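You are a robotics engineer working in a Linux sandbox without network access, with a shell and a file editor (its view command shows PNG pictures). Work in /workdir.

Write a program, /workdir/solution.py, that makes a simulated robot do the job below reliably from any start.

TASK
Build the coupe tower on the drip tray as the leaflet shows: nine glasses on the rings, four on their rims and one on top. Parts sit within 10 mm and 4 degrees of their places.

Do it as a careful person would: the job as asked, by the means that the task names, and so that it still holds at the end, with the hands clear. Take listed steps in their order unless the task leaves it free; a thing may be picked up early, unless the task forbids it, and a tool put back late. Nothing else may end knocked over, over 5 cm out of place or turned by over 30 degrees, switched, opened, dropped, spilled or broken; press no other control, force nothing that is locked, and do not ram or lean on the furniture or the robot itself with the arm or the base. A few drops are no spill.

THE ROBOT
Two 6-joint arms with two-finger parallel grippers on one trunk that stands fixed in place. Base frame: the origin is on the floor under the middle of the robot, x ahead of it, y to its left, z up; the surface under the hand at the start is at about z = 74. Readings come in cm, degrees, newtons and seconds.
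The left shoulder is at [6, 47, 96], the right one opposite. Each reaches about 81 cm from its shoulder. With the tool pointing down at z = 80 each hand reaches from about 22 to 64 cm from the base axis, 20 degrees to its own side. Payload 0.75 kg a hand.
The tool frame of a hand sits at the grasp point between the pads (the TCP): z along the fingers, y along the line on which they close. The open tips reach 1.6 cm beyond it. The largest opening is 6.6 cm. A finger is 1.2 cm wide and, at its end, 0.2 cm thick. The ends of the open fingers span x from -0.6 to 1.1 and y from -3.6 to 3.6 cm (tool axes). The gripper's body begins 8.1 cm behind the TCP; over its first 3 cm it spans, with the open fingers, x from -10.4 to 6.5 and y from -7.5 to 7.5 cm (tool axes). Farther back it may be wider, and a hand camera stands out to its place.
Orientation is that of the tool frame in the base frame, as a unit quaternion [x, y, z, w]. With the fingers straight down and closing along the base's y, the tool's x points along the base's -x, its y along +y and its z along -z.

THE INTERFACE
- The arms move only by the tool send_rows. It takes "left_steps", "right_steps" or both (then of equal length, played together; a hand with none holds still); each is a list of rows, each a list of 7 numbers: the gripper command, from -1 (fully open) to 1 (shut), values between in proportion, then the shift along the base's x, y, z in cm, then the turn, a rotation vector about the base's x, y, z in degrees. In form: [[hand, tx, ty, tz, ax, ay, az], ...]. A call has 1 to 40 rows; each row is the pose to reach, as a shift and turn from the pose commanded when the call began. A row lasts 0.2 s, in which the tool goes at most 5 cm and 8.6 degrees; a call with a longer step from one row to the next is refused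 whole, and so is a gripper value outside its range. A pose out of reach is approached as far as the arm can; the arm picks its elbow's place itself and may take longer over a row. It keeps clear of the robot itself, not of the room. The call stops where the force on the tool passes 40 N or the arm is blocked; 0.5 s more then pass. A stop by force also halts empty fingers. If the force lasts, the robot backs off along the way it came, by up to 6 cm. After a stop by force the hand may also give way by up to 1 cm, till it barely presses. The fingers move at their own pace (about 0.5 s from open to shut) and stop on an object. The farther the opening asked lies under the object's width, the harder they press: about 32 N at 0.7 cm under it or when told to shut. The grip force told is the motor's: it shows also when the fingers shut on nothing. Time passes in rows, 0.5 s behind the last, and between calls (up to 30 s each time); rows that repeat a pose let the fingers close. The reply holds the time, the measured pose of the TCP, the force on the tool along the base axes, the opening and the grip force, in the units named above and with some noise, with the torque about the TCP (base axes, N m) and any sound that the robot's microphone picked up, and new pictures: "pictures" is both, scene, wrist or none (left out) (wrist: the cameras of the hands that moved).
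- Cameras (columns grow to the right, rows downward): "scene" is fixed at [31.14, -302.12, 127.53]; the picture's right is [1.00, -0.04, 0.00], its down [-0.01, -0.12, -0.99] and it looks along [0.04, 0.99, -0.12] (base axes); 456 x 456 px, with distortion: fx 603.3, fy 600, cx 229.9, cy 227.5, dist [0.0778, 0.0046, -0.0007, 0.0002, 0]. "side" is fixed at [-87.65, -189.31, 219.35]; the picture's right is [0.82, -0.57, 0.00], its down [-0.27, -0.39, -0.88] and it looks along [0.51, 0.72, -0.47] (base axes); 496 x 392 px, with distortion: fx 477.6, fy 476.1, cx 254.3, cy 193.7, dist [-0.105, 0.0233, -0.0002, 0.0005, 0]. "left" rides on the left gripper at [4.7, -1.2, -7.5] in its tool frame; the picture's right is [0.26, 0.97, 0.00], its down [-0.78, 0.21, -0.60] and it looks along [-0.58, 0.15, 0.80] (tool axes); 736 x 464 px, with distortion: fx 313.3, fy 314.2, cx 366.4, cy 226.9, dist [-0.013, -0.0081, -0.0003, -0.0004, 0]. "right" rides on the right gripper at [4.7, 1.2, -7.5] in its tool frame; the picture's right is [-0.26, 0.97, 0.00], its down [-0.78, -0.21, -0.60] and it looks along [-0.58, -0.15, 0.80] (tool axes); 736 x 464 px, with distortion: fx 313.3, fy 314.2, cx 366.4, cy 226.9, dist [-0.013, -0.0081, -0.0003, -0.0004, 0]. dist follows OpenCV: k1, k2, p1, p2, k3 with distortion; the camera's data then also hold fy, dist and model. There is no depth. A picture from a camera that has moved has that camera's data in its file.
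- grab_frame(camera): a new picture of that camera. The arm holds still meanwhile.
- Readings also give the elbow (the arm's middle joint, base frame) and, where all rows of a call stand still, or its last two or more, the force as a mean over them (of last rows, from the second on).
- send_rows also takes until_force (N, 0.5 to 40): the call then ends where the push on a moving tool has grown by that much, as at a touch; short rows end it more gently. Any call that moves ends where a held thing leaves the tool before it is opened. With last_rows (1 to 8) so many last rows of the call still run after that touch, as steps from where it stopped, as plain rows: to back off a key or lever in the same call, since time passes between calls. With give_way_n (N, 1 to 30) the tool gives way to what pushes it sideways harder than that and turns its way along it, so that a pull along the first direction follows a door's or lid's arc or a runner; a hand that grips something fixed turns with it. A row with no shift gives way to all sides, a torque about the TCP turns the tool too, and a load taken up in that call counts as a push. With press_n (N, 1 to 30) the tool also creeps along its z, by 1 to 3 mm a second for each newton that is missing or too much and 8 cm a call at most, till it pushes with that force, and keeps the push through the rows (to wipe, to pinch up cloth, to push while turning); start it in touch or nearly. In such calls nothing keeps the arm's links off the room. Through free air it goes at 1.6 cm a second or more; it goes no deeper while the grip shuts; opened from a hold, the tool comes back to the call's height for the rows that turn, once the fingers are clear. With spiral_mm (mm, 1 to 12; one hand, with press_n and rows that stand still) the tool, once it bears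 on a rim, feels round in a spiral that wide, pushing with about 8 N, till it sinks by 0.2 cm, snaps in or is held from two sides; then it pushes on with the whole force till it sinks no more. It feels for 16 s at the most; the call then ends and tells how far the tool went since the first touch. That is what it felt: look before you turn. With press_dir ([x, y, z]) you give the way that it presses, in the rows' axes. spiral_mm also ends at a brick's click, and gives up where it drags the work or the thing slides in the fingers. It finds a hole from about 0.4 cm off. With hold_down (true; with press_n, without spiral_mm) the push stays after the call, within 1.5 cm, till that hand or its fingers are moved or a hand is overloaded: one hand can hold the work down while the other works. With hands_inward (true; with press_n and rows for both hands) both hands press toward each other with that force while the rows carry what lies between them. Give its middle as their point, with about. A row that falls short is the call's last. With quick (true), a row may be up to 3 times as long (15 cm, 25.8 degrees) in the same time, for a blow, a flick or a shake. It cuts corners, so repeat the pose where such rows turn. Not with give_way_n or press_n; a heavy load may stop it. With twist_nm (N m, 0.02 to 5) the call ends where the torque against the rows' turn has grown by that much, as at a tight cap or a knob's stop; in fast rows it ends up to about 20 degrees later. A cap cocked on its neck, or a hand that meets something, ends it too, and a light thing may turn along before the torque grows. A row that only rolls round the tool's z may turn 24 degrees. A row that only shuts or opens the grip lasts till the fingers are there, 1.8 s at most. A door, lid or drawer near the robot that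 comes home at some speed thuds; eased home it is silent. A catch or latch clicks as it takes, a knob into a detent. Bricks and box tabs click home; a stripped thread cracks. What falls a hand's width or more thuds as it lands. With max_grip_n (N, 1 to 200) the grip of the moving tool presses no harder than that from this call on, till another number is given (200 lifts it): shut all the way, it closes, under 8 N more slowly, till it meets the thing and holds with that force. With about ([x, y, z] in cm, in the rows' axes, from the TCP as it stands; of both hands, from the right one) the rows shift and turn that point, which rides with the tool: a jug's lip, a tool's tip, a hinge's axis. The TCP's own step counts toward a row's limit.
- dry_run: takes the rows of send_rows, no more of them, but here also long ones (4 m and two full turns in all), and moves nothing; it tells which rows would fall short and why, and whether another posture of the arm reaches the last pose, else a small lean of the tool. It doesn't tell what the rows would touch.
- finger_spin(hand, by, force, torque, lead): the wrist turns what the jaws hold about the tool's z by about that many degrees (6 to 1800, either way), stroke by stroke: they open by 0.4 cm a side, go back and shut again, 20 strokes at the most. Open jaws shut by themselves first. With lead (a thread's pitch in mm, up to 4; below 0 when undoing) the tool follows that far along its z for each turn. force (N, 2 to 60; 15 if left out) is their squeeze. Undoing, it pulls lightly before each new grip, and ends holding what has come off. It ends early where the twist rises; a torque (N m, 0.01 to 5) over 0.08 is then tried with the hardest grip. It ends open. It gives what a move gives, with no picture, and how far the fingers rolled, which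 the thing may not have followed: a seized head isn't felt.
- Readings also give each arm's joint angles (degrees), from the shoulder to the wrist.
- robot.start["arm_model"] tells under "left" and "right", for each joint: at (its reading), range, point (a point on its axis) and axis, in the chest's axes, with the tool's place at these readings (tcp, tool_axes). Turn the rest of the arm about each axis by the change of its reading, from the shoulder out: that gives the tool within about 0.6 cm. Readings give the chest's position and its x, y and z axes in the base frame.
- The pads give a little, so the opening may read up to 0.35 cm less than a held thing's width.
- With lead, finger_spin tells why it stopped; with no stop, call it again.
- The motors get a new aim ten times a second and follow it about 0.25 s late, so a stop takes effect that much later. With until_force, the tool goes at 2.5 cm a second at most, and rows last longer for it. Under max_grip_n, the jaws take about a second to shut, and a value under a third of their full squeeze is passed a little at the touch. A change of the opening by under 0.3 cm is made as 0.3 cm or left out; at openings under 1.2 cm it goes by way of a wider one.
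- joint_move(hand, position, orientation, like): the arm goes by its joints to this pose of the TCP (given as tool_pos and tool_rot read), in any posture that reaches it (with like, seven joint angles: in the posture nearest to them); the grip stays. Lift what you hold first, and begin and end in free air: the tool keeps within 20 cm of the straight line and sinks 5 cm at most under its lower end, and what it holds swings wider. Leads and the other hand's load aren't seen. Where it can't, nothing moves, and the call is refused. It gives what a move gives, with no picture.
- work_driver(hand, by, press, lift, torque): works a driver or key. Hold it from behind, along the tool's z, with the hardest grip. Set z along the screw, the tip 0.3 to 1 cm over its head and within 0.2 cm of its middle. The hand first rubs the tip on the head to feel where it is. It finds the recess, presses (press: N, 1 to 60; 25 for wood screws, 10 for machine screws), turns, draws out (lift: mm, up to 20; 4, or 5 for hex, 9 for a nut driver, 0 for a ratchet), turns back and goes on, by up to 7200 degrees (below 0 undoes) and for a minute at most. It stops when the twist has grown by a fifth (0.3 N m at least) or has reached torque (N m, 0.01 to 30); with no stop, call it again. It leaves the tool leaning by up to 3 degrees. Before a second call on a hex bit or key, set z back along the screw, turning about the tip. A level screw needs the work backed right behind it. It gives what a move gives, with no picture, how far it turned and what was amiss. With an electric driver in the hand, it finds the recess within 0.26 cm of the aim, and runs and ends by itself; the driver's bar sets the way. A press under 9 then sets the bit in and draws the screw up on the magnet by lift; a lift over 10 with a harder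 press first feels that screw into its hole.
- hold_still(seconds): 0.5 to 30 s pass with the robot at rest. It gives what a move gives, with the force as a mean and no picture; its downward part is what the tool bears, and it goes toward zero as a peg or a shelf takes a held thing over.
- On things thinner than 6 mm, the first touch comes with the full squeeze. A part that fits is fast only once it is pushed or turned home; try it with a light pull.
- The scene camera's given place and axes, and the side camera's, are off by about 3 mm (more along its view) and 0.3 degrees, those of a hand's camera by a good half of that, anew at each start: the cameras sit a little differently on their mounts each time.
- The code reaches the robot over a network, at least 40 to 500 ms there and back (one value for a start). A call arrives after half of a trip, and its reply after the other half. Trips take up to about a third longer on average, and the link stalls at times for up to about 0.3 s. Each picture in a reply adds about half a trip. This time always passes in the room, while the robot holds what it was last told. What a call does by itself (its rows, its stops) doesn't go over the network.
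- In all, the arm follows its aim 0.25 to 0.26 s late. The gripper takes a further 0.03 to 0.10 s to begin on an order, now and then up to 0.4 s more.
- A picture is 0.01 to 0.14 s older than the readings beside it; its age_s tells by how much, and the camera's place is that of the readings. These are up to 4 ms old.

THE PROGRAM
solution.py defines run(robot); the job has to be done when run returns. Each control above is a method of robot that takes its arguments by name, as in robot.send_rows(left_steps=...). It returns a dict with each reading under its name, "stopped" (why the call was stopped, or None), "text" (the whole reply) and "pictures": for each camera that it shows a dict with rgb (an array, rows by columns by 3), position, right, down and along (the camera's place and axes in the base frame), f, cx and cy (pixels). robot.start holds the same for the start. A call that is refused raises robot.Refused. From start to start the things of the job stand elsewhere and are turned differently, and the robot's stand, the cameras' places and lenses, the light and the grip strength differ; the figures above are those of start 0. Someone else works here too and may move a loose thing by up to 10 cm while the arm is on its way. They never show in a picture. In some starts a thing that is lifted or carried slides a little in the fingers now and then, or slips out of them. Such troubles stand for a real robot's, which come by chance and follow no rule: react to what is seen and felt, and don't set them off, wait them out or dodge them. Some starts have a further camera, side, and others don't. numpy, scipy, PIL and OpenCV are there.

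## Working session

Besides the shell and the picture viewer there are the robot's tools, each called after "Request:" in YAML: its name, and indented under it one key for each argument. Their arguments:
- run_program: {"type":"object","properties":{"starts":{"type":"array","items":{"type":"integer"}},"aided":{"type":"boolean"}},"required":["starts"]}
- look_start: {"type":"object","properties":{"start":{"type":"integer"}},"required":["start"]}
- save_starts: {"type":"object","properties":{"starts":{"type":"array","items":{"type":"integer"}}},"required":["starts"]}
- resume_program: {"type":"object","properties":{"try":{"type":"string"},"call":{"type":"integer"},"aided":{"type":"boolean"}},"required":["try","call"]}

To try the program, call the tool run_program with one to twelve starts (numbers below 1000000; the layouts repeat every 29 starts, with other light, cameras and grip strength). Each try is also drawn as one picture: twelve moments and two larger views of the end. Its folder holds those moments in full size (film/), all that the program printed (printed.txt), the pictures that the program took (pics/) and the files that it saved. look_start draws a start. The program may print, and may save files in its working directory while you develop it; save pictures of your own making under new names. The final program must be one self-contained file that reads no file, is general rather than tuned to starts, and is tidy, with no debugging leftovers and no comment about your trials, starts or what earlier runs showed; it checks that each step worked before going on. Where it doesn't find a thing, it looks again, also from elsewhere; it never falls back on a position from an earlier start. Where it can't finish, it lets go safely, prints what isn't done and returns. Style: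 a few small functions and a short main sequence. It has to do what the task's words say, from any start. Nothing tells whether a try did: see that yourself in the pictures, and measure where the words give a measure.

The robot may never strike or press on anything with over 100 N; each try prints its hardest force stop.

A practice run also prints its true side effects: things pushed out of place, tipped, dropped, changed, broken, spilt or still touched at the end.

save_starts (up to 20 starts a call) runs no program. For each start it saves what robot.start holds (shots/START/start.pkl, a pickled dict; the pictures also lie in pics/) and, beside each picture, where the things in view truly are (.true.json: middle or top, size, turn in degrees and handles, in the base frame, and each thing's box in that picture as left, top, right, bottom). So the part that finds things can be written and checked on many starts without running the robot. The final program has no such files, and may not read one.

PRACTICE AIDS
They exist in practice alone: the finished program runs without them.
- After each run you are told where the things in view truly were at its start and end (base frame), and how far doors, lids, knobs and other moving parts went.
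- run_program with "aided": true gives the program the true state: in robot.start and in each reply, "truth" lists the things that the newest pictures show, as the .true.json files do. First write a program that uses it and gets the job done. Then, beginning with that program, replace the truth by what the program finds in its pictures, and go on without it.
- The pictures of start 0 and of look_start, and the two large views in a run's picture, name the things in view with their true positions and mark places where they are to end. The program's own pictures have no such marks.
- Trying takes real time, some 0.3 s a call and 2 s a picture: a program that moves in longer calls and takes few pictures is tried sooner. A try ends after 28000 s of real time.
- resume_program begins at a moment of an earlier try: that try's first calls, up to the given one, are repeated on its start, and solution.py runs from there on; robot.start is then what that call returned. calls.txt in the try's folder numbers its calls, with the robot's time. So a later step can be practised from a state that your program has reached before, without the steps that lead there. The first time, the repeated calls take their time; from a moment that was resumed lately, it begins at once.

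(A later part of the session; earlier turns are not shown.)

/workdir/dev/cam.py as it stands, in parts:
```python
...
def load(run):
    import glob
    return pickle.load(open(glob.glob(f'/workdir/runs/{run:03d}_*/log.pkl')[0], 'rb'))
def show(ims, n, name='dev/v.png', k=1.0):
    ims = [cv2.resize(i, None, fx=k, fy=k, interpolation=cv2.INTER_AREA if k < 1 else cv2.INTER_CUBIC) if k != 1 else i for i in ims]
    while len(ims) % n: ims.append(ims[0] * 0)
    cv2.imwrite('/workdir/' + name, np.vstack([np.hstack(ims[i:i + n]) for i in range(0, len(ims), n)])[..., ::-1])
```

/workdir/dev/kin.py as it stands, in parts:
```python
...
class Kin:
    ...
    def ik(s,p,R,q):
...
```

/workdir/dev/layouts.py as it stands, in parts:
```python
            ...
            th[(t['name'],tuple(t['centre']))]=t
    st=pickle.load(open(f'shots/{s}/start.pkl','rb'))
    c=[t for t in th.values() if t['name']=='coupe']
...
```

Request:
run_program:
  starts: [10]

```text
start 10: the program ran to its end; ended at 205 s after 203 calls; force stops 0; side effects: none; picture: runs/005_start10/film.png
truly, at the start (base frame, cm): coupe middle [25.3, 15.6, 78.4], turned 84.0 degrees; coupe middle [35.7, 16.3, 78.4], turned 87.0 degrees; coupe middle [46.4, 16.1, 78.4], turned 93.0 degrees; coupe middle [26.0, 25.7, 78.4], turned 83.0 degrees; coupe middle [42.5, 25.9, 78.4], turned 91.0 degrees; coupe middle [56.8, 33.3, 78.4], turned 33.0 degrees; coupe middle [44.7, 37.8, 78.4], turned 71.0 degrees; coupe middle [24.8, -22.1, 78.4], turned 72.0 degrees; coupe middle [35.6, -48.0, 78.4], turned -13.0 degrees; coupe middle [46.2, -24.4, 78.4], turned 95.0 degrees; coupe middle [36.4, -36.7, 78.4], turned -89.0 degrees; coupe middle [51.0, -45.1, 78.4], turned -36.0 degrees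; coupe middle [58.0, -27.0, 78.4], turned 147.0 degrees; coupe middle [26.0, -33.9, 78.4], turned -94.0 degrees; drip tray middle [38.5, -3.0, 74.8], turned -90.0 degrees; tower leaflet middle [67.2, 1.7, 87.3], turned -94.0 degrees
truly, at the end (base frame, cm): coupe middle [25.3, 15.6, 78.4], turned 84.0 degrees; coupe middle [35.7, 16.3, 78.4], turned 87.0 degrees; coupe middle [46.4, 16.1, 78.4], turned 93.0 degrees; coupe middle [26.0, 25.7, 78.4], turned 83.0 degrees; coupe middle [42.5, 25.9, 78.4], turned 91.0 degrees; coupe middle [56.8, 33.3, 78.4], turned 33.0 degrees; coupe middle [44.7, 37.8, 78.4], turned 71.0 degrees; coupe middle [24.8, -22.1, 78.4], turned 72.0 degrees; coupe middle [35.6, -48.0, 78.4], turned -13.0 degrees; coupe middle [46.2, -24.4, 78.4], turned 95.0 degrees; coupe middle [36.4, -36.7, 78.4], turned -89.0 degrees; coupe middle [51.0, -45.1, 78.4], turned -36.0 degrees; coupe middle [58.0, -27.0, 78.4], turned 147.0 degrees; coupe middle [26.0, -33.9, 78.4], turned -94.0 degrees; drip tray middle [38.5, -3.0, 74.8], turned -90.0 degrees; tower leaflet middle [67.2, 1.7, 87.3], turned -94.0 degrees
clock: 136.6
left_tool_pos: [35.75, 21.71, 97.82]
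left_tool_rot: [-0.001, 1.0, 0.003, -0.005]
left_wrist_force: [-1.6, -0.5, -0.3]
left_mean force: [-0.2, 0.18, 0.14]
left_wrist_torque: [0.01, -0.02, 0.0]
left_width: 6.59
left_gripper_force: 0.1
left_joint angles: [40.3, 8.1, 0.0, 95.5, 0.1, 77.1, 40.3]
left_elbow: [13.68, 40.41, 124.9]
right_tool_pos: [38.01, -8.14, 96.76]
right_tool_rot: [0.342, 0.926, 0.147, 0.062]
right_wrist_force: [2.3, 3.3, -2.8]
right_mean force: [2.19, 2.37, -2.83]
right_wrist_torque: [0.1, -0.08, -0.02]
right_width: 6.59
right_gripper_force: 0.0
right_joint angles: [51.0, 17.9, 0.0, 85.5, -1.4, 58.3, 91.9]
right_elbow: [15.39, -35.39, 122.71]
chest position: [-0.01, -0.01, 95.99]
chest axes: [[1.0, 0.0, 0.0], [0.0, 1.0, 0.0], [0.0, 0.0, 1.0]]
{'stopped': None, 'text': 'right hand would fall short: row 1 (row 1: the arm is stretched; short by 29.1 cm and 0.0 degrees; no clear posture reaches the last pose from here)', 'right hand would fall short': 'row 1 (row 1: the arm is stretched; short by 29.1 cm and 0.0 degrees; no clear posture reaches the last pose from here)', 'pictures': {}}
```

```bash
cd /workdir; python3 -c "import matplotlib; print(matplotlib.__version__)"; pip list 2>/dev/null | head -40; cat > dev/plot.py <<'E'
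import numpy as np, cv2
COL=[(220,0,0),(0,150,0),(0,0,255),(200,120,0),(150,0,150),(0,150,150),(0,0,0)]
def panel(series,title,w=800,h=230,x=None,dots=True):
    im=np.full((h,w,3),255,np.uint8)
    al=np.concatenate([np.asarray(s,float) for s in series]); lo,hi=np.nanmin(al),np.nanmax(al); pad=(hi-lo)*.05+1e-6; lo-=pad;hi+=pad
    st=10**np.floor(np.log10((hi-lo)/2)); st*= 5 if (hi-lo)/st>12 else 2 if (hi-lo)/st>7 else 1
    for v in np.arange(np.ceil(lo/st)*st,hi,st):
        y=int(h-1-(v-lo)/(hi-lo)*(h-1)); cv2.line(im,(0,y),(w,y),(225,225,225)); cv2.putText(im,'%g'%round(v,4),(2,y),0,.4,(90,90,90))
    for k,s in enumerate(series):
        xs=np.arange(len(s)) if x is None else np.asarray(x if np.ndim(x[0])==0 else x[k]); ax=xs if x is None or np.ndim(x[0])==0 else np.concatenate(x)
        P=np.c_[35+(xs-ax.min())/(ax.max()-ax.min()+1e-9)*(w-40),h-1-(np.asarray(s)-lo)/(hi-lo)*(h-1)].astype(int)
        if dots!='only': cv2.polylines(im,[P],False,COL[k%7],1,cv2.LINE_AA)
        if dots:
            for p in P: cv2.circle(im,tuple(p),1,COL[k%7],-1)
    cv2.putText(im,title,(45,14),0,.5,(0,0,0)); cv2.rectangle(im,(0,0),(w-1,h-1),(0,0,0))
    return im
E
cat > dev/a4.py <<'E'
import sys; sys.path.insert(0,'dev')
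from kin import *; from cam import *; from plot import *
st=pickle.load(open('shots/10/start.pkl','rb')); K=Kin(st,'right')
L=load(5)[1:]
Q=[];QC=[];P=[];PC=[];F=[]
for l in L:
    r=l['r'];p=np.array(r['right_tool_pos']);R=Rot.from_quat(r['right_tool_rot']).as_matrix()
    q=K.ik(p,R,np.array(r['right_joint angles'])[J]);Q.append(q);QC.append(K.ik(l['cp'],l['cR'],q));P.append(p);PC.append(l['cp']);F.append(r['right_wrist_force'])
Q,QC,P,PC,F=map(np.array,(Q,QC,P,PC,F))
ims=[panel([QC[:,i],Q[:,i]],'j%d cmd red'%(i+1)) for i in range(6)]+[panel([PC[:,i],P[:,i]],'xyz'[i]) for i in range(3)]+[panel(list(F.T),'F')]
show(ims,2)
E
python3 dev/a4.py
```

```text
Traceback (most recent call last):
  File "<string>", line 1, in <module>
    import matplotlib; print(matplotlib.__version__)
    ^^^^^^^^^^^^^^^^^
ModuleNotFoundError: No module named 'matplotlib'
```

View /workdir/dev/v.png

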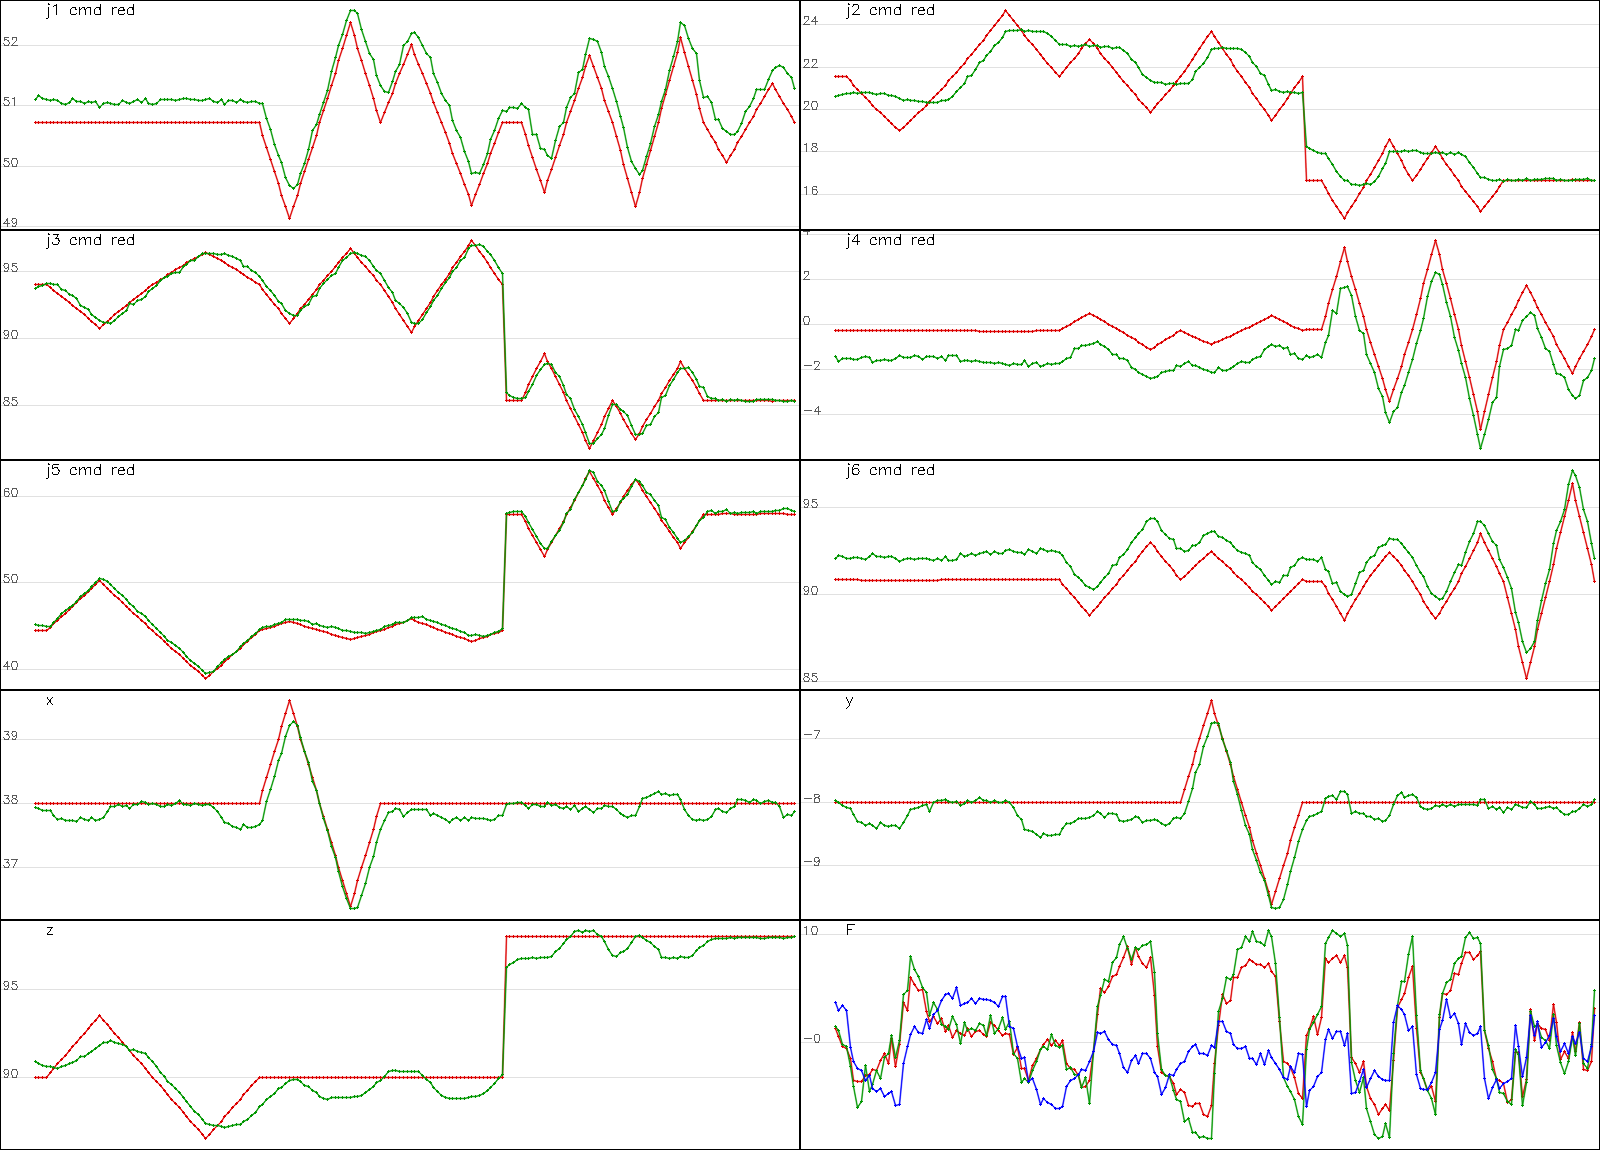

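```bash
cd /workdir
cat > dev/base2.py <<'E'
import pickle
import numpy as np
import cv2
from scipy.spatial.transform import Rotation as Rot

LOG = []
UP = np.array([0., 0, 1])
JOINTS = [0, 1, 3, 4, 5, 6]

def turn(w):
    return cv2.Rodrigues(np.asarray(w, float))[0]

def angle(R):
    return Rot.from_matrix(R).as_rotvec()

def pinch_axes(phi, alpha, beta, side):
    phi, alpha, beta = np.radians([phi, alpha, beta])
    u = np.array([np.cos(phi), np.sin(phi), 0])
    w = -UP * np.cos(alpha) - u * np.sin(alpha)
    y = side * (u * np.cos(alpha) - UP * np.sin(alpha))
    z = w * np.cos(beta) + np.cross(UP, u) * np.sin(beta)
    return np.column_stack([np.cross(y, z), y, z]), u, w

class Arm:
    def __init__(s, robot, name, cal=None):
        s.robot, s.name = robot, name
        m = robot.start['arm_model'][name]; o = np.array(robot.start['chest position'])
        s.at = np.radians(m['at'])[JOINTS]; s.pt = np.array(m['point'])[JOINTS] + o
        s.ax = np.array(m['axis'])[JOINTS]; s.ax /= np.linalg.norm(s.ax, axis=1, keepdims=True)
        s.tcp = np.array(m['tcp']) + o; s.R0 = Rot.from_matrix(np.array(m['tool_axes']).T).as_matrix()
        s.off, s.shift = (np.radians(cal[:6]), np.array(cal[6:9])) if cal else (np.zeros(6), np.zeros(3))
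        s.take(robot.start)
        s.cq = s.q.copy(); s.grip = -1.0
        s.slack = np.zeros(6)
        s.play = np.c_[np.zeros(6), np.radians([.15, 1.1, .45, .25, .15, .2])]
        s.cov = np.array([np.diag([np.radians(.7) ** 2, (b * .4) ** 2]) for b in s.play[:, 1]])
    def fk(s, q):
        R, t, P, A = np.eye(3), np.zeros(3), [], []
        for pt, ax, a in zip(s.pt, s.ax, q - s.at):
            P.append(R @ pt + t); A.append(R @ ax)
            r = turn(ax * a); t = t + R @ (pt - r @ pt); R = R @ r
        return R @ s.tcp + t, R @ s.R0, np.array(P), np.array(A)
    def ik(s, p, R, q):
        for _ in range(30):
            p0, R0, P, A = s.fk(q)
            e = np.r_[p - p0, angle(R @ R0.T) * 20]
            if np.abs(e).max() < 1e-3: break
            J = np.c_[np.cross(A, p0 - P), A * 20].T
            q = q + np.linalg.solve(J.T @ J + 1e-2 * np.eye(6), J.T @ e)
        return q
    def take(s, r):
        s.r = r
        s.q = s.ik(np.array(r[s.name + '_tool_pos']), Rot.from_quat(r[s.name + '_tool_rot']).as_matrix(), np.radians(r[s.name + '_joint angles'])[JOINTS])
    def pose(s):
        p, R = s.fk(s.q + s.off)[:2]
        return p + s.shift, R
    def go(s, p, R, width=None, step=2.5, deg=5.0, hold=1, tag='', **kw):
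        if width is not None: s.grip = 1 - width / 3.3
        p0, R0 = s.pose(); w = angle(R @ R0.T)
        n = int(max(1, np.ceil(np.linalg.norm(p - p0) / step), np.ceil(np.degrees(np.linalg.norm(w)) / deg)))
        cp, cR = s.fk(s.cq)[:2]
        q, rows, q0 = s.q, [], s.q
        for k in np.arange(1, n + 1) / n:
            qn = s.ik(p0 + (p - p0) * k - s.shift, turn(w * k) @ R0, q + s.off) - s.off
            s.slack = np.clip(s.slack + (qn - q) / np.radians(.1), -1, 1); q = qn
            s.cq = q + s.play[:, 0] + s.play[:, 1] * s.slack
            a, B = s.fk(s.cq)[:2]
            rows.append([float(v) for v in (s.grip, *(a - cp), *np.degrees(angle(B @ cR.T)))])
        r = s.robot.send_rows(**{s.name + '_steps': rows + rows[-1:] * hold}, **kw)
        s.take(r)
        far = np.abs(q - q0).max()
        for i in range(6):
            h = np.array([1, s.slack[i]])
            s.cov[i] += np.diag([(np.radians(.03) + .01 * far) ** 2, (s.play[i, 1] * (.02 + .2 * far)) ** 2])
            g = s.cov[i] @ h / (h @ s.cov[i] @ h + np.radians(.06) ** 2)
            s.play[i] += g * (s.cq[i] - s.q[i] - h @ s.play[i]); s.cov[i] -= np.outer(g, h @ s.cov[i])
        s.note(tag, r, goal=(p, R))
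        return r
    def fingers(s, width, rows=3, tag='', **kw):
        s.grip = 1 - width / 3.3
        r = s.robot.send_rows(**{s.name + '_steps': [[s.grip, 0, 0, 0, 0, 0, 0]] * rows}, **kw)
        s.take(r); s.note(tag, r)
        return r
    def note(s, tag, r, **k):
        LOG.append(dict(arm=s.name, tag=tag, pose=s.pose(), q=s.q, cq=s.cq, slack=s.slack, play=s.play.copy(), r={a: b for a, b in r.items()}, **k))

def dump():
    pickle.dump(LOG, open('log.pkl', 'wb'))
E
cat > dev/e4.py <<'E'
def run(robot):
    a = Arm(robot, 'right', [-0.02, 0.1, 0.35, -1.32, -0.82, -1.07, -0.37, 0.24, -0.08])
    o = Arm(robot, 'left', [-1.12, -0.11, 0.13, 3.26, -1.5, -0.16, -0.56, 0.29, -0.14])
    tests = [((46.2, -24.4), 0, 17, 0, 1, 1.2), ((58, -27), 0, 17, 0, -1, 1.2), ((51, -45.1), 0, 17, 0, 1, 1.7),
             ((36.4, -36.7), 0, 24, 0, 1, 1.7), ((35.6, -48), 50, 17, 25, 1, 1.3), ((26, -33.9), 50, 17, 25, -1, 1.3)]
    for (x, y), dphi, al, be, side, depth in tests:
        phi = np.degrees(np.arctan2(-47 - y, 6 - x)) + dphi
        R, u, w = pinch_axes(phi, al, be, side)
        g = np.array([x, y, 82.9])
        tip = g + u * 3.6 + w * depth
        p = tip - R[:, 2] * 1.6
        a.go(a.pose()[0] * [1, 1, 0] + [0, 0, 96], a.pose()[1], tag='up')
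        if abs(np.degrees(np.linalg.norm(angle(R @ a.pose()[1].T)))) > 100:
            mid = pinch_axes(phi - 90, 0, 0, 1)[0]
            mid = mid if mid[0, 0] < 0 else pinch_axes(phi - 90, 0, 0, -1)[0]
            a.go(p + [0, 0, 13], mid, tag='mid')
        a.go(p - R[:, 2] * 10, R, width=2.4, tag='high', pictures='wrist')
        a.go(p - R[:, 2] * 3, R, tag='hover', pictures='wrist')
        a.go(p - R[:, 2] * 1.2, R, step=1, tag='in1')
        a.go(p, R, step=0.6, tag='in', pictures='wrist')
        a.fingers(0, tag='shut', pictures='wrist')
        a.go(p + UP * 4, R, step=1, tag='lift', pictures='wrist')
        a.go(p + UP * 12, R, tag='lift2')
        a.go(p + UP * 12 + [0, 8, 0], R, step=4, tag='side')
        a.go(p + UP * 12, R, step=4, tag='back', pictures='wrist')
        for h in (4, 1.5, 0.6, 0.2, 0):
            a.go(p + UP * h, R, step=1.5, tag='down')
        a.fingers(1.8, tag='open', pictures='wrist')
        a.go(p - R[:, 2] * 4, R, step=1, tag='out', pictures='wrist')
    dump()
E
cat dev/base2.py dev/e4.py > solution.py
```

```text
(no output)
```

Request:
run_program:
  starts: [10]
  aided: true

```text
start 10: the program crashed; ended at 146 s after 79 calls; force stops 0; side effects: coupe is still touched; picture: runs/006_start10/film.png
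truly, at the start (base frame, cm): coupe middle [25.3, 15.6, 78.4], turned 84.0 degrees; coupe middle [35.7, 16.3, 78.4], turned 87.0 degrees; coupe middle [46.4, 16.1, 78.4], turned 93.0 degrees; coupe middle [26.0, 25.7, 78.4], turned 83.0 degrees; coupe middle [42.5, 25.9, 78.4], turned 91.0 degrees; coupe middle [56.8, 33.3, 78.4], turned 33.0 degrees; coupe middle [44.7, 37.8, 78.4], turned 71.0 degrees; coupe middle [24.8, -22.1, 78.4], turned 72.0 degrees; coupe middle [35.6, -48.0, 78.4], turned -13.0 degrees; coupe middle [46.2, -24.4, 78.4], turned 95.0 degrees; coupe middle [36.4, -36.7, 78.4], turned -89.0 degrees; coupe middle [51.0, -45.1, 78.4], turned -36.0 degrees; coupe middle [58.0, -27.0, 78.4], turned 147.0 degrees; coupe middle [26.0, -33.9, 78.4], turned -94.0 degrees; drip tray middle [38.5, -3.0, 74.8], turned -90.0 degrees; tower leaflet middle [67.2, 1.7, 87.3], turned -94.0 degrees
truly, at the end (base frame, cm): coupe middle [25.3, 15.6, 78.4], turned 84.0 degrees; coupe middle [35.7, 16.3, 78.4], turned 87.0 degrees; coupe middle [46.4, 16.1, 78.4], turned 93.0 degrees; coupe middle [26.0, 25.7, 78.4], turned 83.0 degrees; coupe middle [42.5, 25.9, 78.4], turned 91.0 degrees; coupe middle [56.8, 33.3, 78.4], turned 33.0 degrees; coupe middle [44.7, 37.8, 78.4], turned 71.0 degrees; coupe middle [24.8, -22.1, 78.4], turned 72.0 degrees; coupe middle [41.0, -49.2, 87.5], turned 18.0 degrees; coupe middle [46.7, -24.4, 78.4], turned 92.0 degrees; coupe middle [37.1, -36.5, 78.4], turned -87.0 degrees; coupe middle [51.8, -45.3, 78.4], turned -42.0 degrees; coupe middle [58.6, -26.7, 78.4], turned 157.0 degrees; coupe middle [26.0, -33.9, 78.4], turned -94.0 degrees; absinthe glass middle [36.2, -57.5, 79.0], turned 90.0 degrees; absinthe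 glass middle [26.7, -57.5, 79.0], turned 90.0 degrees
Traceback (most recent call last):
  File "solution.py", line 111, in run
    a.go(p + UP * 12, R, tag='lift2')
    ~~~~^^^^^^^^^^^^^^^^^^^^^^^^^^^^^
  File "solution.py", line 69, in go
    r = s.robot.send_rows(**{s.name + '_steps': rows + rows[-1:] * hold}, **kw)
Refused: row 1 steps farther than a row can; nothing moved
```

```bash
cd /workdir; cat > dev/a5.py <<'E'
import sys; sys.path.insert(0,'dev')
from cam import *
np.set_printoptions(precision=2,suppress=True,linewidth=200)
import glob,json
run=int(sys.argv[1])
d=glob.glob(f'runs/{run:03d}_*')[0]
import os
print(os.listdir(d))
f=sorted(glob.glob(d+'/pics/*right.png'));print(len(f))
ims=[cv2.imread(x)[...,::-1] for x in f[1:]]
show([ims[i] for i in (1,2,5, 9,10,13, 17,18,21, 25,26,29, 33,34,36)],3,k=0.8)
print(os.listdir(d+'/pics')[:10])
E
python3 dev/a5.py 6
```

```text
['film', 'calls.txt', 'solution.py', 'printed.txt', 'pics', 'film.png']
38
['021_right.json', '090_right.png', '093_right.json', '078_right.png', '014_right.json', '056_right.png', '028_right.json', '005_right.png', '056_right.json', '097_right.png']
```

View /workdir/dev/v.png

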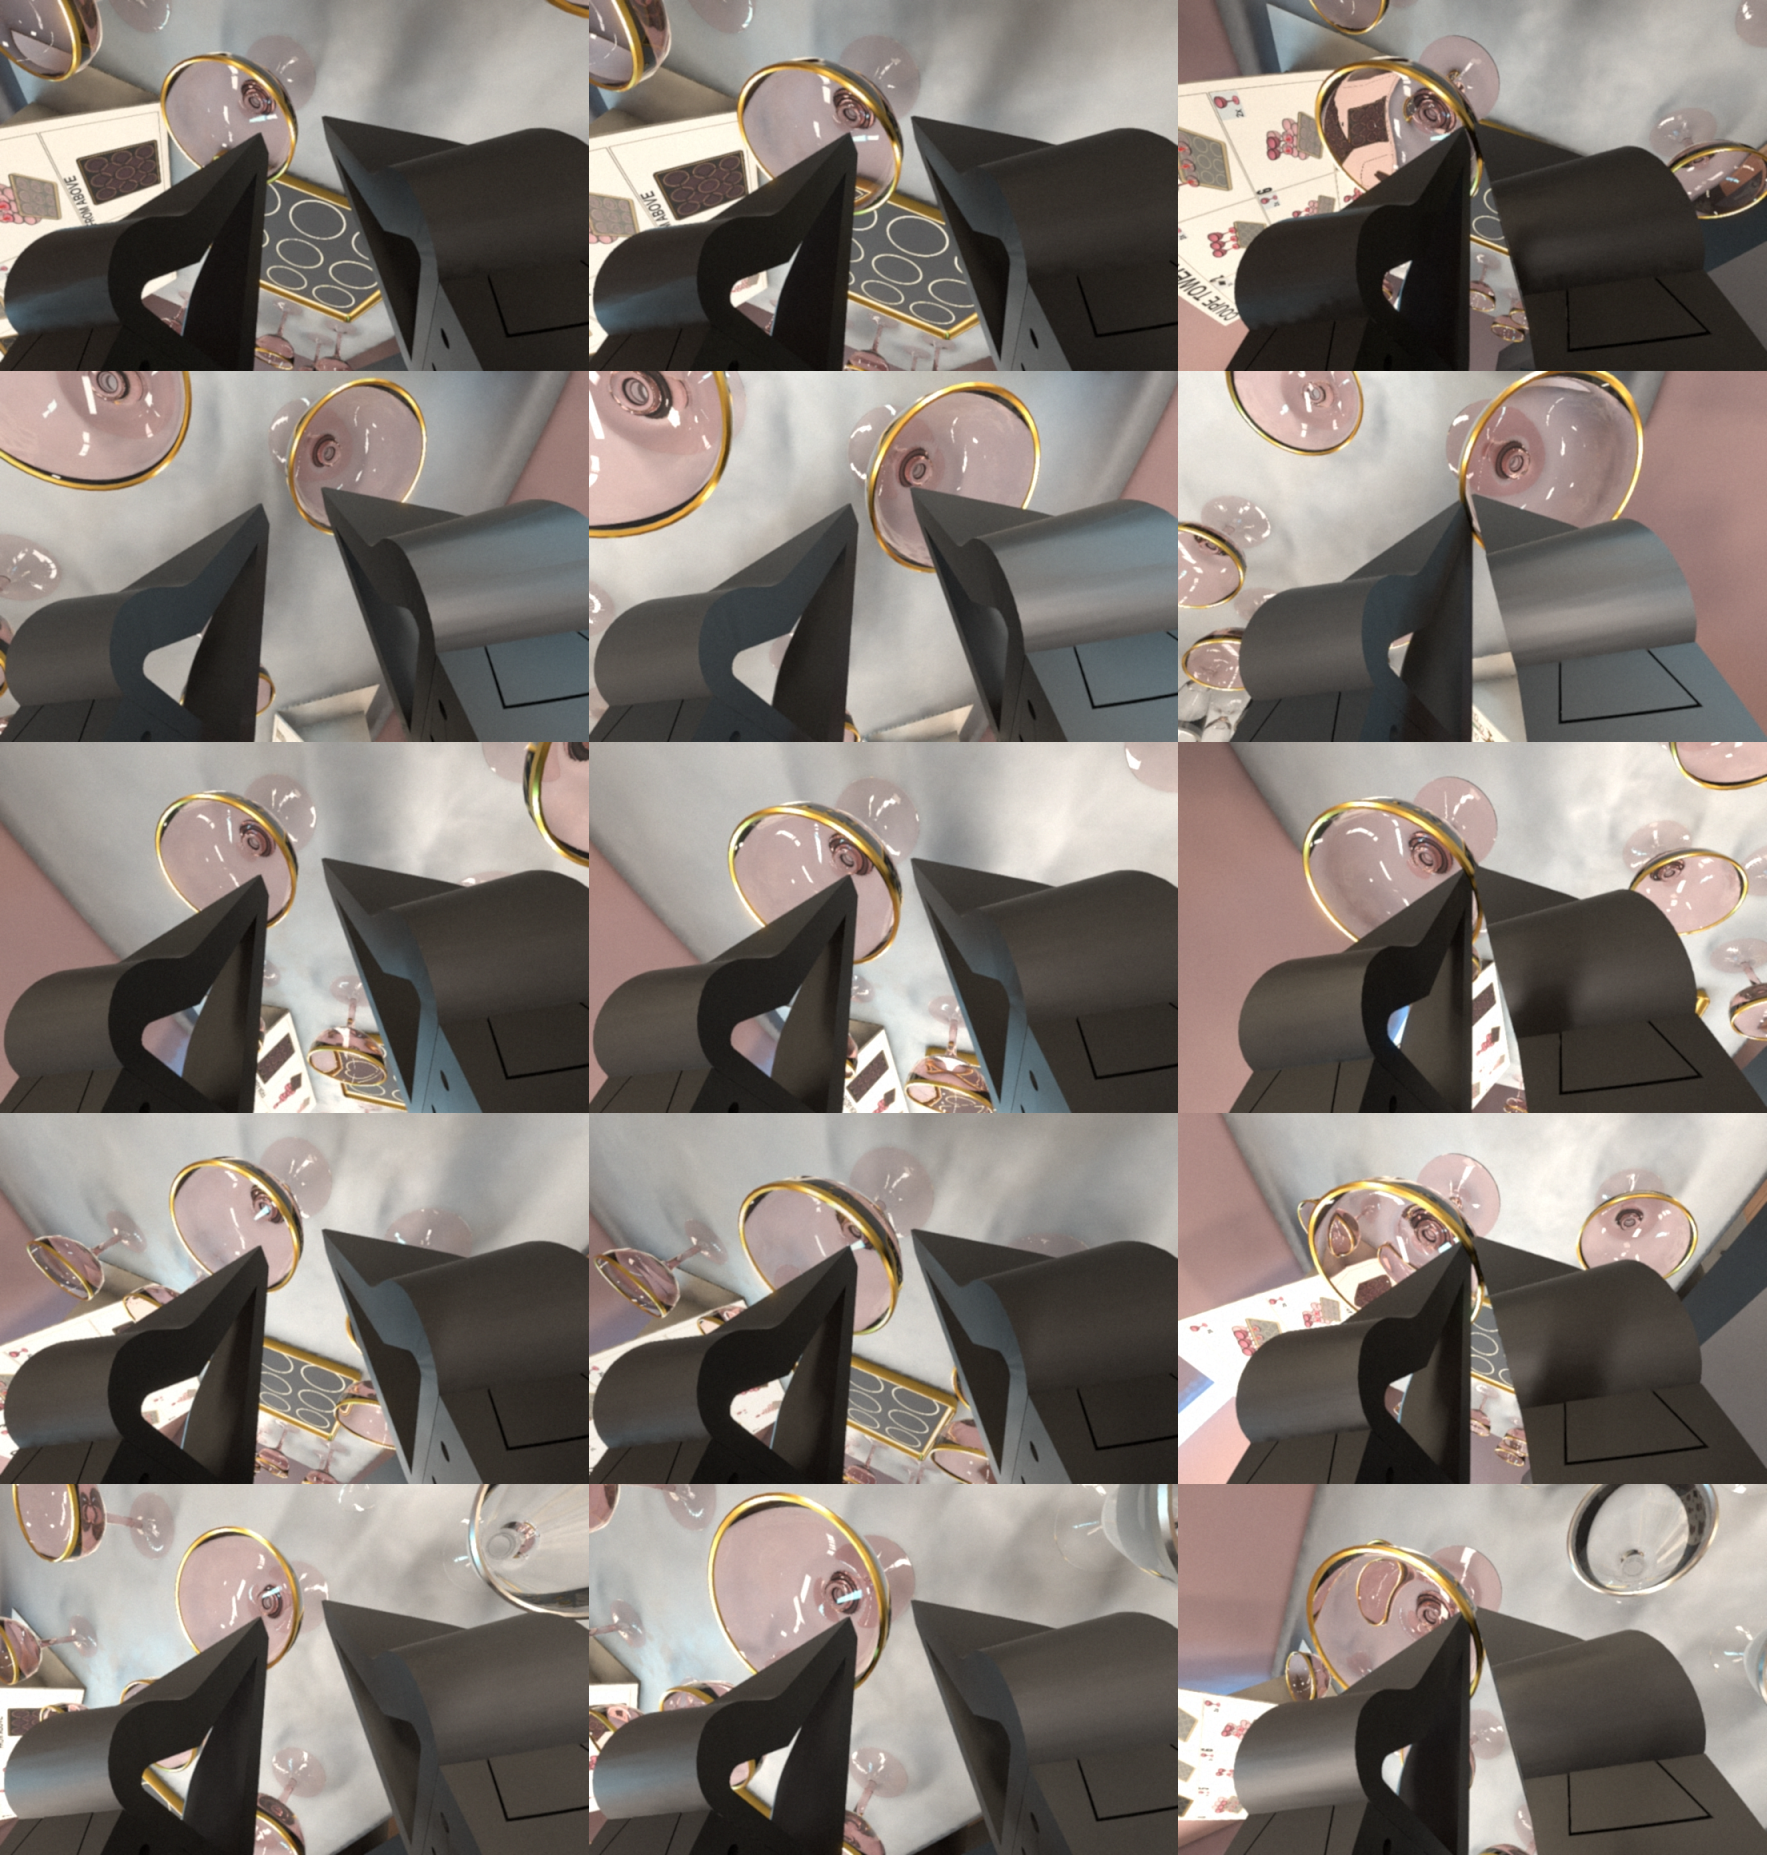

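```bash
cd /workdir; python3 - <<'E'
s=open('dev/e4.py').read()
s=s.replace("def run(robot):","def run(robot):\n    try:\n        main(robot)\n    finally:\n        dump()\n\ndef main(robot):")
s=s.replace("""[((46.2, -24.4), 0, 17, 0, 1, 1.2), ((58, -27), 0, 17, 0, -1, 1.2), ((51, -45.1), 0, 17, 0, 1, 1.7),
             ((36.4, -36.7), 0, 24, 0, 1, 1.7), ((35.6, -48), 50, 17, 25, 1, 1.3), ((26, -33.9), 50, 17, 25, -1, 1.3)]""",
"""[((36.4, -36.7), 0, 14, 0, 1, 1.2), ((46.2, -24.4), 0, 20, 0, 1, 1.6), ((51, -45.1), 50, 17, 22, 1, 1.3), ((58, -27), -50, 17, -22, 1, 1.3),
             ((35.6, -48), 130, 22, 0, 1, 2.0), ((26, -33.9), 130, 17, 0, 1, 0.9)]""")
s=s.replace("    dump()\n","",1) if False else s
open('dev/e4.py','w').write(s)
E
cat dev/base2.py dev/e4.py > solution.py
```

```text
(no output)
```

Request:
run_program:
  starts: [10]
  aided: true

```text
start 10: the program crashed; ended at 107 s after 62 calls; force stops 0; side effects: coupe is still touched; picture: runs/007_start10/film.png
truly, at the start (base frame, cm): coupe middle [25.3, 15.6, 78.4], turned 84.0 degrees; coupe middle [35.7, 16.3, 78.4], turned 87.0 degrees; coupe middle [46.4, 16.1, 78.4], turned 93.0 degrees; coupe middle [26.0, 25.7, 78.4], turned 83.0 degrees; coupe middle [42.5, 25.9, 78.4], turned 91.0 degrees; coupe middle [56.8, 33.3, 78.4], turned 33.0 degrees; coupe middle [44.7, 37.8, 78.4], turned 71.0 degrees; coupe middle [24.8, -22.1, 78.4], turned 72.0 degrees; coupe middle [35.6, -48.0, 78.4], turned -13.0 degrees; coupe middle [46.2, -24.4, 78.4], turned 95.0 degrees; coupe middle [36.4, -36.7, 78.4], turned -89.0 degrees; coupe middle [51.0, -45.1, 78.4], turned -36.0 degrees; coupe middle [58.0, -27.0, 78.4], turned 147.0 degrees; coupe middle [26.0, -33.9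, 78.4], turned -94.0 degrees; drip tray middle [38.5, -3.0, 74.8], turned -90.0 degrees; tower leaflet middle [67.2, 1.7, 87.3], turned -94.0 degrees
truly, at the end (base frame, cm): coupe middle [25.3, 15.6, 78.4], turned 84.0 degrees; coupe middle [35.7, 16.3, 78.4], turned 87.0 degrees; coupe middle [46.4, 16.1, 78.4], turned 93.0 degrees; coupe middle [26.0, 25.7, 78.4], turned 83.0 degrees; coupe middle [42.5, 25.9, 78.4], turned 91.0 degrees; coupe middle [56.8, 33.3, 78.4], turned 33.0 degrees; coupe middle [44.7, 37.8, 78.4], turned 71.0 degrees; coupe middle [24.8, -22.1, 78.4], turned 72.0 degrees; coupe middle [35.6, -48.0, 78.4], turned -13.0 degrees; coupe middle [46.9, -24.3, 78.4], turned 95.0 degrees; coupe middle [36.5, -36.8, 78.4], turned -93.0 degrees; coupe middle [51.5, -44.7, 78.4], turned -44.0 degrees; coupe middle [57.9, -19.4, 89.9], turned 142.0 degrees; coupe middle [26.0, -33.9, 78.4], turned -94.0 degrees; tower leaflet middle [67.2, 1.7, 87.3], turned -94.0 degrees; drip tray middle [38.5, -3.0, 74.8], turned -90.0 degrees
Traceback (most recent call last):
  File "solution.py", line 91, in run
    main(robot)
    ~~~~^^^^^^^
  File "solution.py", line 119, in main
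    a.go(p + UP * 12, R, step=4, tag='back', pictures='wrist')
    ~~~~^^^^^^^^^^^^^^^^^^^^^^^^^^^^^^^^^^^^^^^^^^^^^^^^^^^^^^
  File "solution.py", line 69, in go
    r = s.robot.send_rows(**{s.name + '_steps': rows + rows[-1:] * hold}, **kw)
Refused: row 1 steps farther than a row can; nothing moved
```

```bash
cd /workdir; cat > dev/a6.py <<'E'
import sys; sys.path.insert(0,'dev')
from cam import *
np.set_printoptions(precision=2,suppress=True,linewidth=200)
L=load(int(sys.argv[1]))
for l in L:
    r=l['r'];p,R=l['pose'];a=l['arm']
    s='%-6s'%l['tag']
    if 'goal' in l: s+=' err %s %.1f'%((p-l['goal'][0]),np.degrees(np.linalg.norm(Rot.from_matrix(R@l['goal'][1].T).as_rotvec())))
    s+=' w %.2f %.0f'%(r[a+'_width'],r[a+'_gripper_force'])
    if r.get('pictures'):
        t=min([t for t in r['truth'] if t['name']=='coupe'],key=lambda t:np.linalg.norm(np.array(t['centre'])-p))
        s+=' %s tilt %s intool %s'%(t['centre'],t['tilt'],R.T@(np.array(t['centre'])-p))
    else: s+=' b %s'%np.degrees(l['play'][:,1])
    if r['stopped']: s+=r['stopped']
    print(s)
print(t); print(L[-1]['r']['text'][-600:])
E
python3 dev/a6.py 7
```

```text
up     err [-0.05 -0.1  -0.2 ] 0.3 w 6.59 0 b [0.15 1.09 0.43 0.25 0.15 0.2 ]
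mid    err [0.04 0.12 0.71] 1.2 w 6.59 0 b [0.14 0.91 0.45 0.2  0.14 0.17]
high   err [-0.21 -0.06  0.25] 2.0 w 2.41 0 [36.4, -36.7, 78.4] tilt 0 intool [ 0.1  -3.11 15.83]
hover  err [-0.44 -0.03  0.04] 0.6 w 2.41 0 [36.4, -36.7, 78.4] tilt 0 intool [ 0.15 -2.86  8.75]
in1    err [-0.14  0.07 -0.05] 0.4 w 2.41 0 b [0.1  1.28 0.64 0.27 0.16 0.29]
in     err [-0.    0.02  0.02] 0.3 w 2.41 0 [36.4, -36.7, 78.4] tilt 0 intool [ 0.04 -2.4   5.65]
shut   w 0.32 31 [36.6, -36.6, 78.5] tilt 1 intool [ 0.06 -2.49  5.61]
lift   err [0.52 0.05 0.46] 1.4 w 0.32 30 [37.1, -36.7, 83.0] tilt 1 intool [ 0.07 -2.46  5.6 ]
lift2  err [ 0.39  0.13 -0.21] 0.4 w 0.32 31 b [0.09 1.26 0.46 0.36 0.31 0.45]
side   err [ 0.07 -0.12 -0.38] 0.6 w 0.32 31 b [0.11 1.07 0.46 0.38 0.31 0.46]
back   err [0.   0.15 0.19] 0.4 w 0.32 32 [36.4, -36.5, 90.6] tilt 2 intool [-0.03 -2.41  5.63]
down   err [-0.45 -0.12  0.01] 0.4 w 0.32 31 b [0.12 1.26 0.49 0.36 0.32 0.43]
down   err [-0.08 -0.1   0.1 ] 0.4 w 0.32 32 b [0.18 1.31 0.49 0.56 0.35 0.73]
down   err [ 0.02 -0.02  0.09] 0.2 w 0.32 31 b [0.2  1.33 0.49 0.59 0.36 0.8 ]
down   err [-0.12  0.05  0.01] 0.2 w 0.32 31 b [0.19 1.36 0.49 0.61 0.37 0.83]
down   err [ 0.04 -0.    0.04] 0.4 w 0.32 31 b [0.2  1.39 0.51 0.59 0.36 0.76]
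open   w 1.84 0 [36.5, -36.8, 78.4] tilt 0 intool [ 0.   -2.44  5.68]
out    err [0.46 0.15 0.44] 1.1 w 1.84 0 [36.5, -36.8, 78.4] tilt 0 intool [ 0.08 -1.7  10.  ]
up     err [ 0.43 -0.   -0.18] 0.3 w 1.84 0 b [0.22 1.43 0.33 0.72 0.43 0.97]
high   err [-0.37  0.24 -0.69] 1.0 w 2.45 0 [46.2, -24.4, 78.4] tilt 0 intool [ 0.44 -2.51 14.84]
hover  err [-0.2  -0.08  0.1 ] 0.6 w 2.45 0 [46.2, -24.4, 78.4] tilt 0 intool [ 0.08 -2.07  8.61]
in1    err [-0.01 -0.17 -0.04] 0.7 w 2.45 0 b [0.18 1.27 0.34 0.39 0.41 0.41]
in     err [-0.09  0.11  0.05] 0.5 w 2.45 0 [46.2, -24.4, 78.4] tilt 0 intool [ 0.18 -1.82  5.52]
shut   w 0.36 31 [46.8, -24.2, 78.9] tilt 6 intool [ 0.3  -2.53  5.26]
lift   err [0.04 0.03 0.09] 0.2 w 0.36 31 [46.8, -24.3, 82.9] tilt 6 intool [ 0.22 -2.49  5.25]
lift2  err [ 0.4  -0.17 -0.09] 0.9 w 0.36 31 b [0.18 1.44 0.33 0.19 0.27 0.17]
side   err [-0.05  0.06 -0.69] 0.7 w 0.36 31 b [0.18 1.16 0.33 0.19 0.28 0.17]
back   err [0.26 0.17 0.33] 0.6 w 0.36 31 [47.0, -24.1, 91.1] tilt 6 intool [ 0.14 -2.41  5.32]
down   err [-0.38 -0.19  0.1 ] 0.2 w 0.36 32 b [0.19 1.38 0.42 0.22 0.26 0.19]
down   err [-0.1  -0.03 -0.  ] 0.5 w 0.36 31 b [0.18 1.4  0.42 0.21 0.26 0.32]
down   err [-0.11  0.06 -0.06] 0.2 w 0.36 31 b [0.17 1.4  0.41 0.3  0.26 0.38]
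down   err [-0.13  0.04  0.01] 0.2 w 0.36 31 b [0.17 1.42 0.41 0.31 0.26 0.39]
down   err [-0.05 -0.06 -0.03] 0.2 w 0.36 30 b [0.17 1.43 0.43 0.3  0.26 0.39]
open   w 1.84 0 [47.1, -24.3, 78.4] tilt 0 intool [ 0.32 -2.67  5.74]
out    err [0.31 0.03 0.67] 0.6 w 1.84 0 [46.9, -24.3, 78.4] tilt 0 intool [ 0.08 -1.87 10.24]
up     err [0.47 0.14 0.09] 0.5 w 1.84 0 b [0.17 1.29 0.38 0.35 0.12 0.45]
high   err [-0.28  0.16 -0.02] 1.0 w 2.45 0 [35.6, -48.0, 78.4] tilt 0 intool [-9.63  8.84  8.55]
hover  err [-0.33 -0.11 -0.04] 0.7 w 2.45 0 [51.0, -45.1, 78.4] tilt 0 intool [-1.34 -2.52  8.45]
in1    err [-0.12 -0.07 -0.06] 0.3 w 2.45 0 b [0.17 1.43 0.51 0.39 0.13 0.52]
in     err [-0.02 -0.    0.06] 0.6 w 2.45 0 [51.0, -45.1, 78.4] tilt 0 intool [-1.56 -2.1   5.42]
shut   w 0.40 31 [51.5, -44.7, 78.8] tilt 4 intool [-1.28 -2.69  5.25]
lift   err [ 0.32 -0.04  0.45] 0.7 w 0.40 30 [51.8, -44.8, 83.2] tilt 4 intool [-1.35 -2.74  5.27]
lift2  err [ 0.38  0.02 -0.11] 0.3 w 0.40 31 b [0.17 1.48 0.48 0.38 0.13 0.27]
side   err [-0.16  0.25 -0.68] 1.5 w 0.40 31 b [0.17 1.25 0.49 0.53 0.13 0.41]
back   err [-0.09 -0.01  0.26] 0.4 w 0.40 31 [51.3, -44.8, 90.9] tilt 4 intool [-1.39 -2.67  5.32]
down   err [-0.38 -0.14 -0.02] 0.6 w 0.40 31 b [0.18 1.27 0.5  0.57 0.17 0.47]
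down   err [-0.15 -0.05  0.04] 1.4 w 0.40 31 b [0.18 1.34 0.48 0.57 0.17 0.11]
down   err [0.03 0.03 0.02] 1.1 w 0.40 31 b [0.16 1.35 0.53 0.2  0.17 0.09]
down   err [ 0.03  0.07 -0.01] 0.1 w 0.40 31 b [ 0.18  1.33  0.53  0.35  0.17 -0.04]
down   err [-0.05 -0.06  0.02] 0.3 w 0.40 30 b [ 0.17  1.36  0.49  0.34  0.17 -0.01]
open   w 1.80 0 [51.5, -44.7, 78.4] tilt 0 intool [-1.47 -2.79  5.63]
out    err [ 0.28 -0.03  0.64] 1.1 w 1.80 0 [51.5, -44.7, 78.4] tilt 0 intool [-2.03 -2.28 10.02]
up     err [ 0.5   0.16 -0.04] 0.5 w 1.80 0 b [0.17 1.2  0.38 0.34 0.17 0.01]
high   err [-0.06 -0.05 -0.46] 2.0 w 2.38 0 [46.9, -24.3, 78.4] tilt 0 intool [ 3.23  8.12 10.87]
hover  err [-0.12 -0.02 -0.11] 0.8 w 2.38 0 [58.0, -27.0, 78.4] tilt 0 intool [ 1.44 -2.26  8.31]
in1    err [-0.07  0.05  0.04] 0.4 w 2.38 0 b [0.18 1.22 0.42 0.3  0.16 0.01]
in     err [-0.15  0.18  0.02] 0.6 w 2.38 0 [58.0, -27.0, 78.4] tilt 0 intool [ 1.64 -2.35  5.39]
shut   w 0.32 31 [57.9, -27.2, 78.5] tilt 2 intool [ 1.84 -2.36  5.16]
lift   err [ 0.18 -0.2  -0.2 ] 0.6 w 0.32 31 [58.1, -27.7, 82.3] tilt 2 intool [ 1.9  -2.34  5.15]
lift2  err [ 0.22 -0.01  0.07] 0.6 w 0.32 32 b [0.19 1.53 0.4  0.13 0.11 0.03]
side   err [-0.   -0.03 -0.57] 0.3 w 0.32 31 b [0.19 1.4  0.41 0.13 0.12 0.03]
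{'name': 'coupe', 'centre': [58.1, -27.7, 82.3], 'size': [7.4, 7.4, 8.9], 'yaw': 142.0, 'tilt': 2, 'foot_top_z': [77.8, 86.9]}
h: 6.59
left_gripper_force: 0.1
left_joint angles: [40.3, 8.1, 0.0, 95.5, 0.1, 77.1, 40.3]
left_elbow: [13.71, 40.51, 124.9]
right_tool_pos: [54.61, -17.78, 94.77]
right_tool_rot: [-0.504, 0.832, -0.017, 0.232]
right_wrist_force: [-10.8, -6.7, -2.4]
right_wrist_torque: [0.17, -0.15, 0.02]
right_width: 0.32
right_gripper_force: 30.7
right_joint angles: [31.8, 26.5, 0.0, 78.2, -2.9, 48.6, -29.3]
right_elbow: [21.89, -37.12, 120.19]
right joints allow a turn about the tool's z of: [200.0, -140.0]
chest position: [-0.01, -0.01, 95.99]
chest axes: [[1.0, 0.0, 0.0], [0.0, 1.0, 0.0], [0.0, 0.0, 1.0]]
```

```bash
cd /workdir
cat > dev/a7.py <<'E'
import sys; sys.path.insert(0,'dev')
from cam import *
L=[l for l in load(7) if l['r'].get('pictures')]
ims=[]
def yel(rgb):
    f=rgb.astype(np.float32)
    return np.log((f[...,1]+12)/(f[...,2]+12))
crops=[L[5]['r']['pictures']['right']['rgb'][50:290,150:410],L[21]['r']['pictures']['right']['rgb'][30:270,150:410]]
for s,c,y,x in((3,'right',0,50),(1,'right',30,20),(19,'left',0,170),(7,'left',0,250)):
    crops.append(pickle.load(open(f'shots/{s}/start.pkl','rb'))['pictures'][c]['rgb'][y:y+240,x:x+260])
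for k in (0,3):
    ims+=crops[k:k+3]
    for c in crops[k:k+3]:
        y=yel(c);y-=np.median(y); ims.append(np.repeat(np.clip(60+y*200,0,255).astype(np.uint8)[...,None],3,2))
show(ims,3,k=2.0)
E
python3 dev/a7.py
```

```text
(no output)
```

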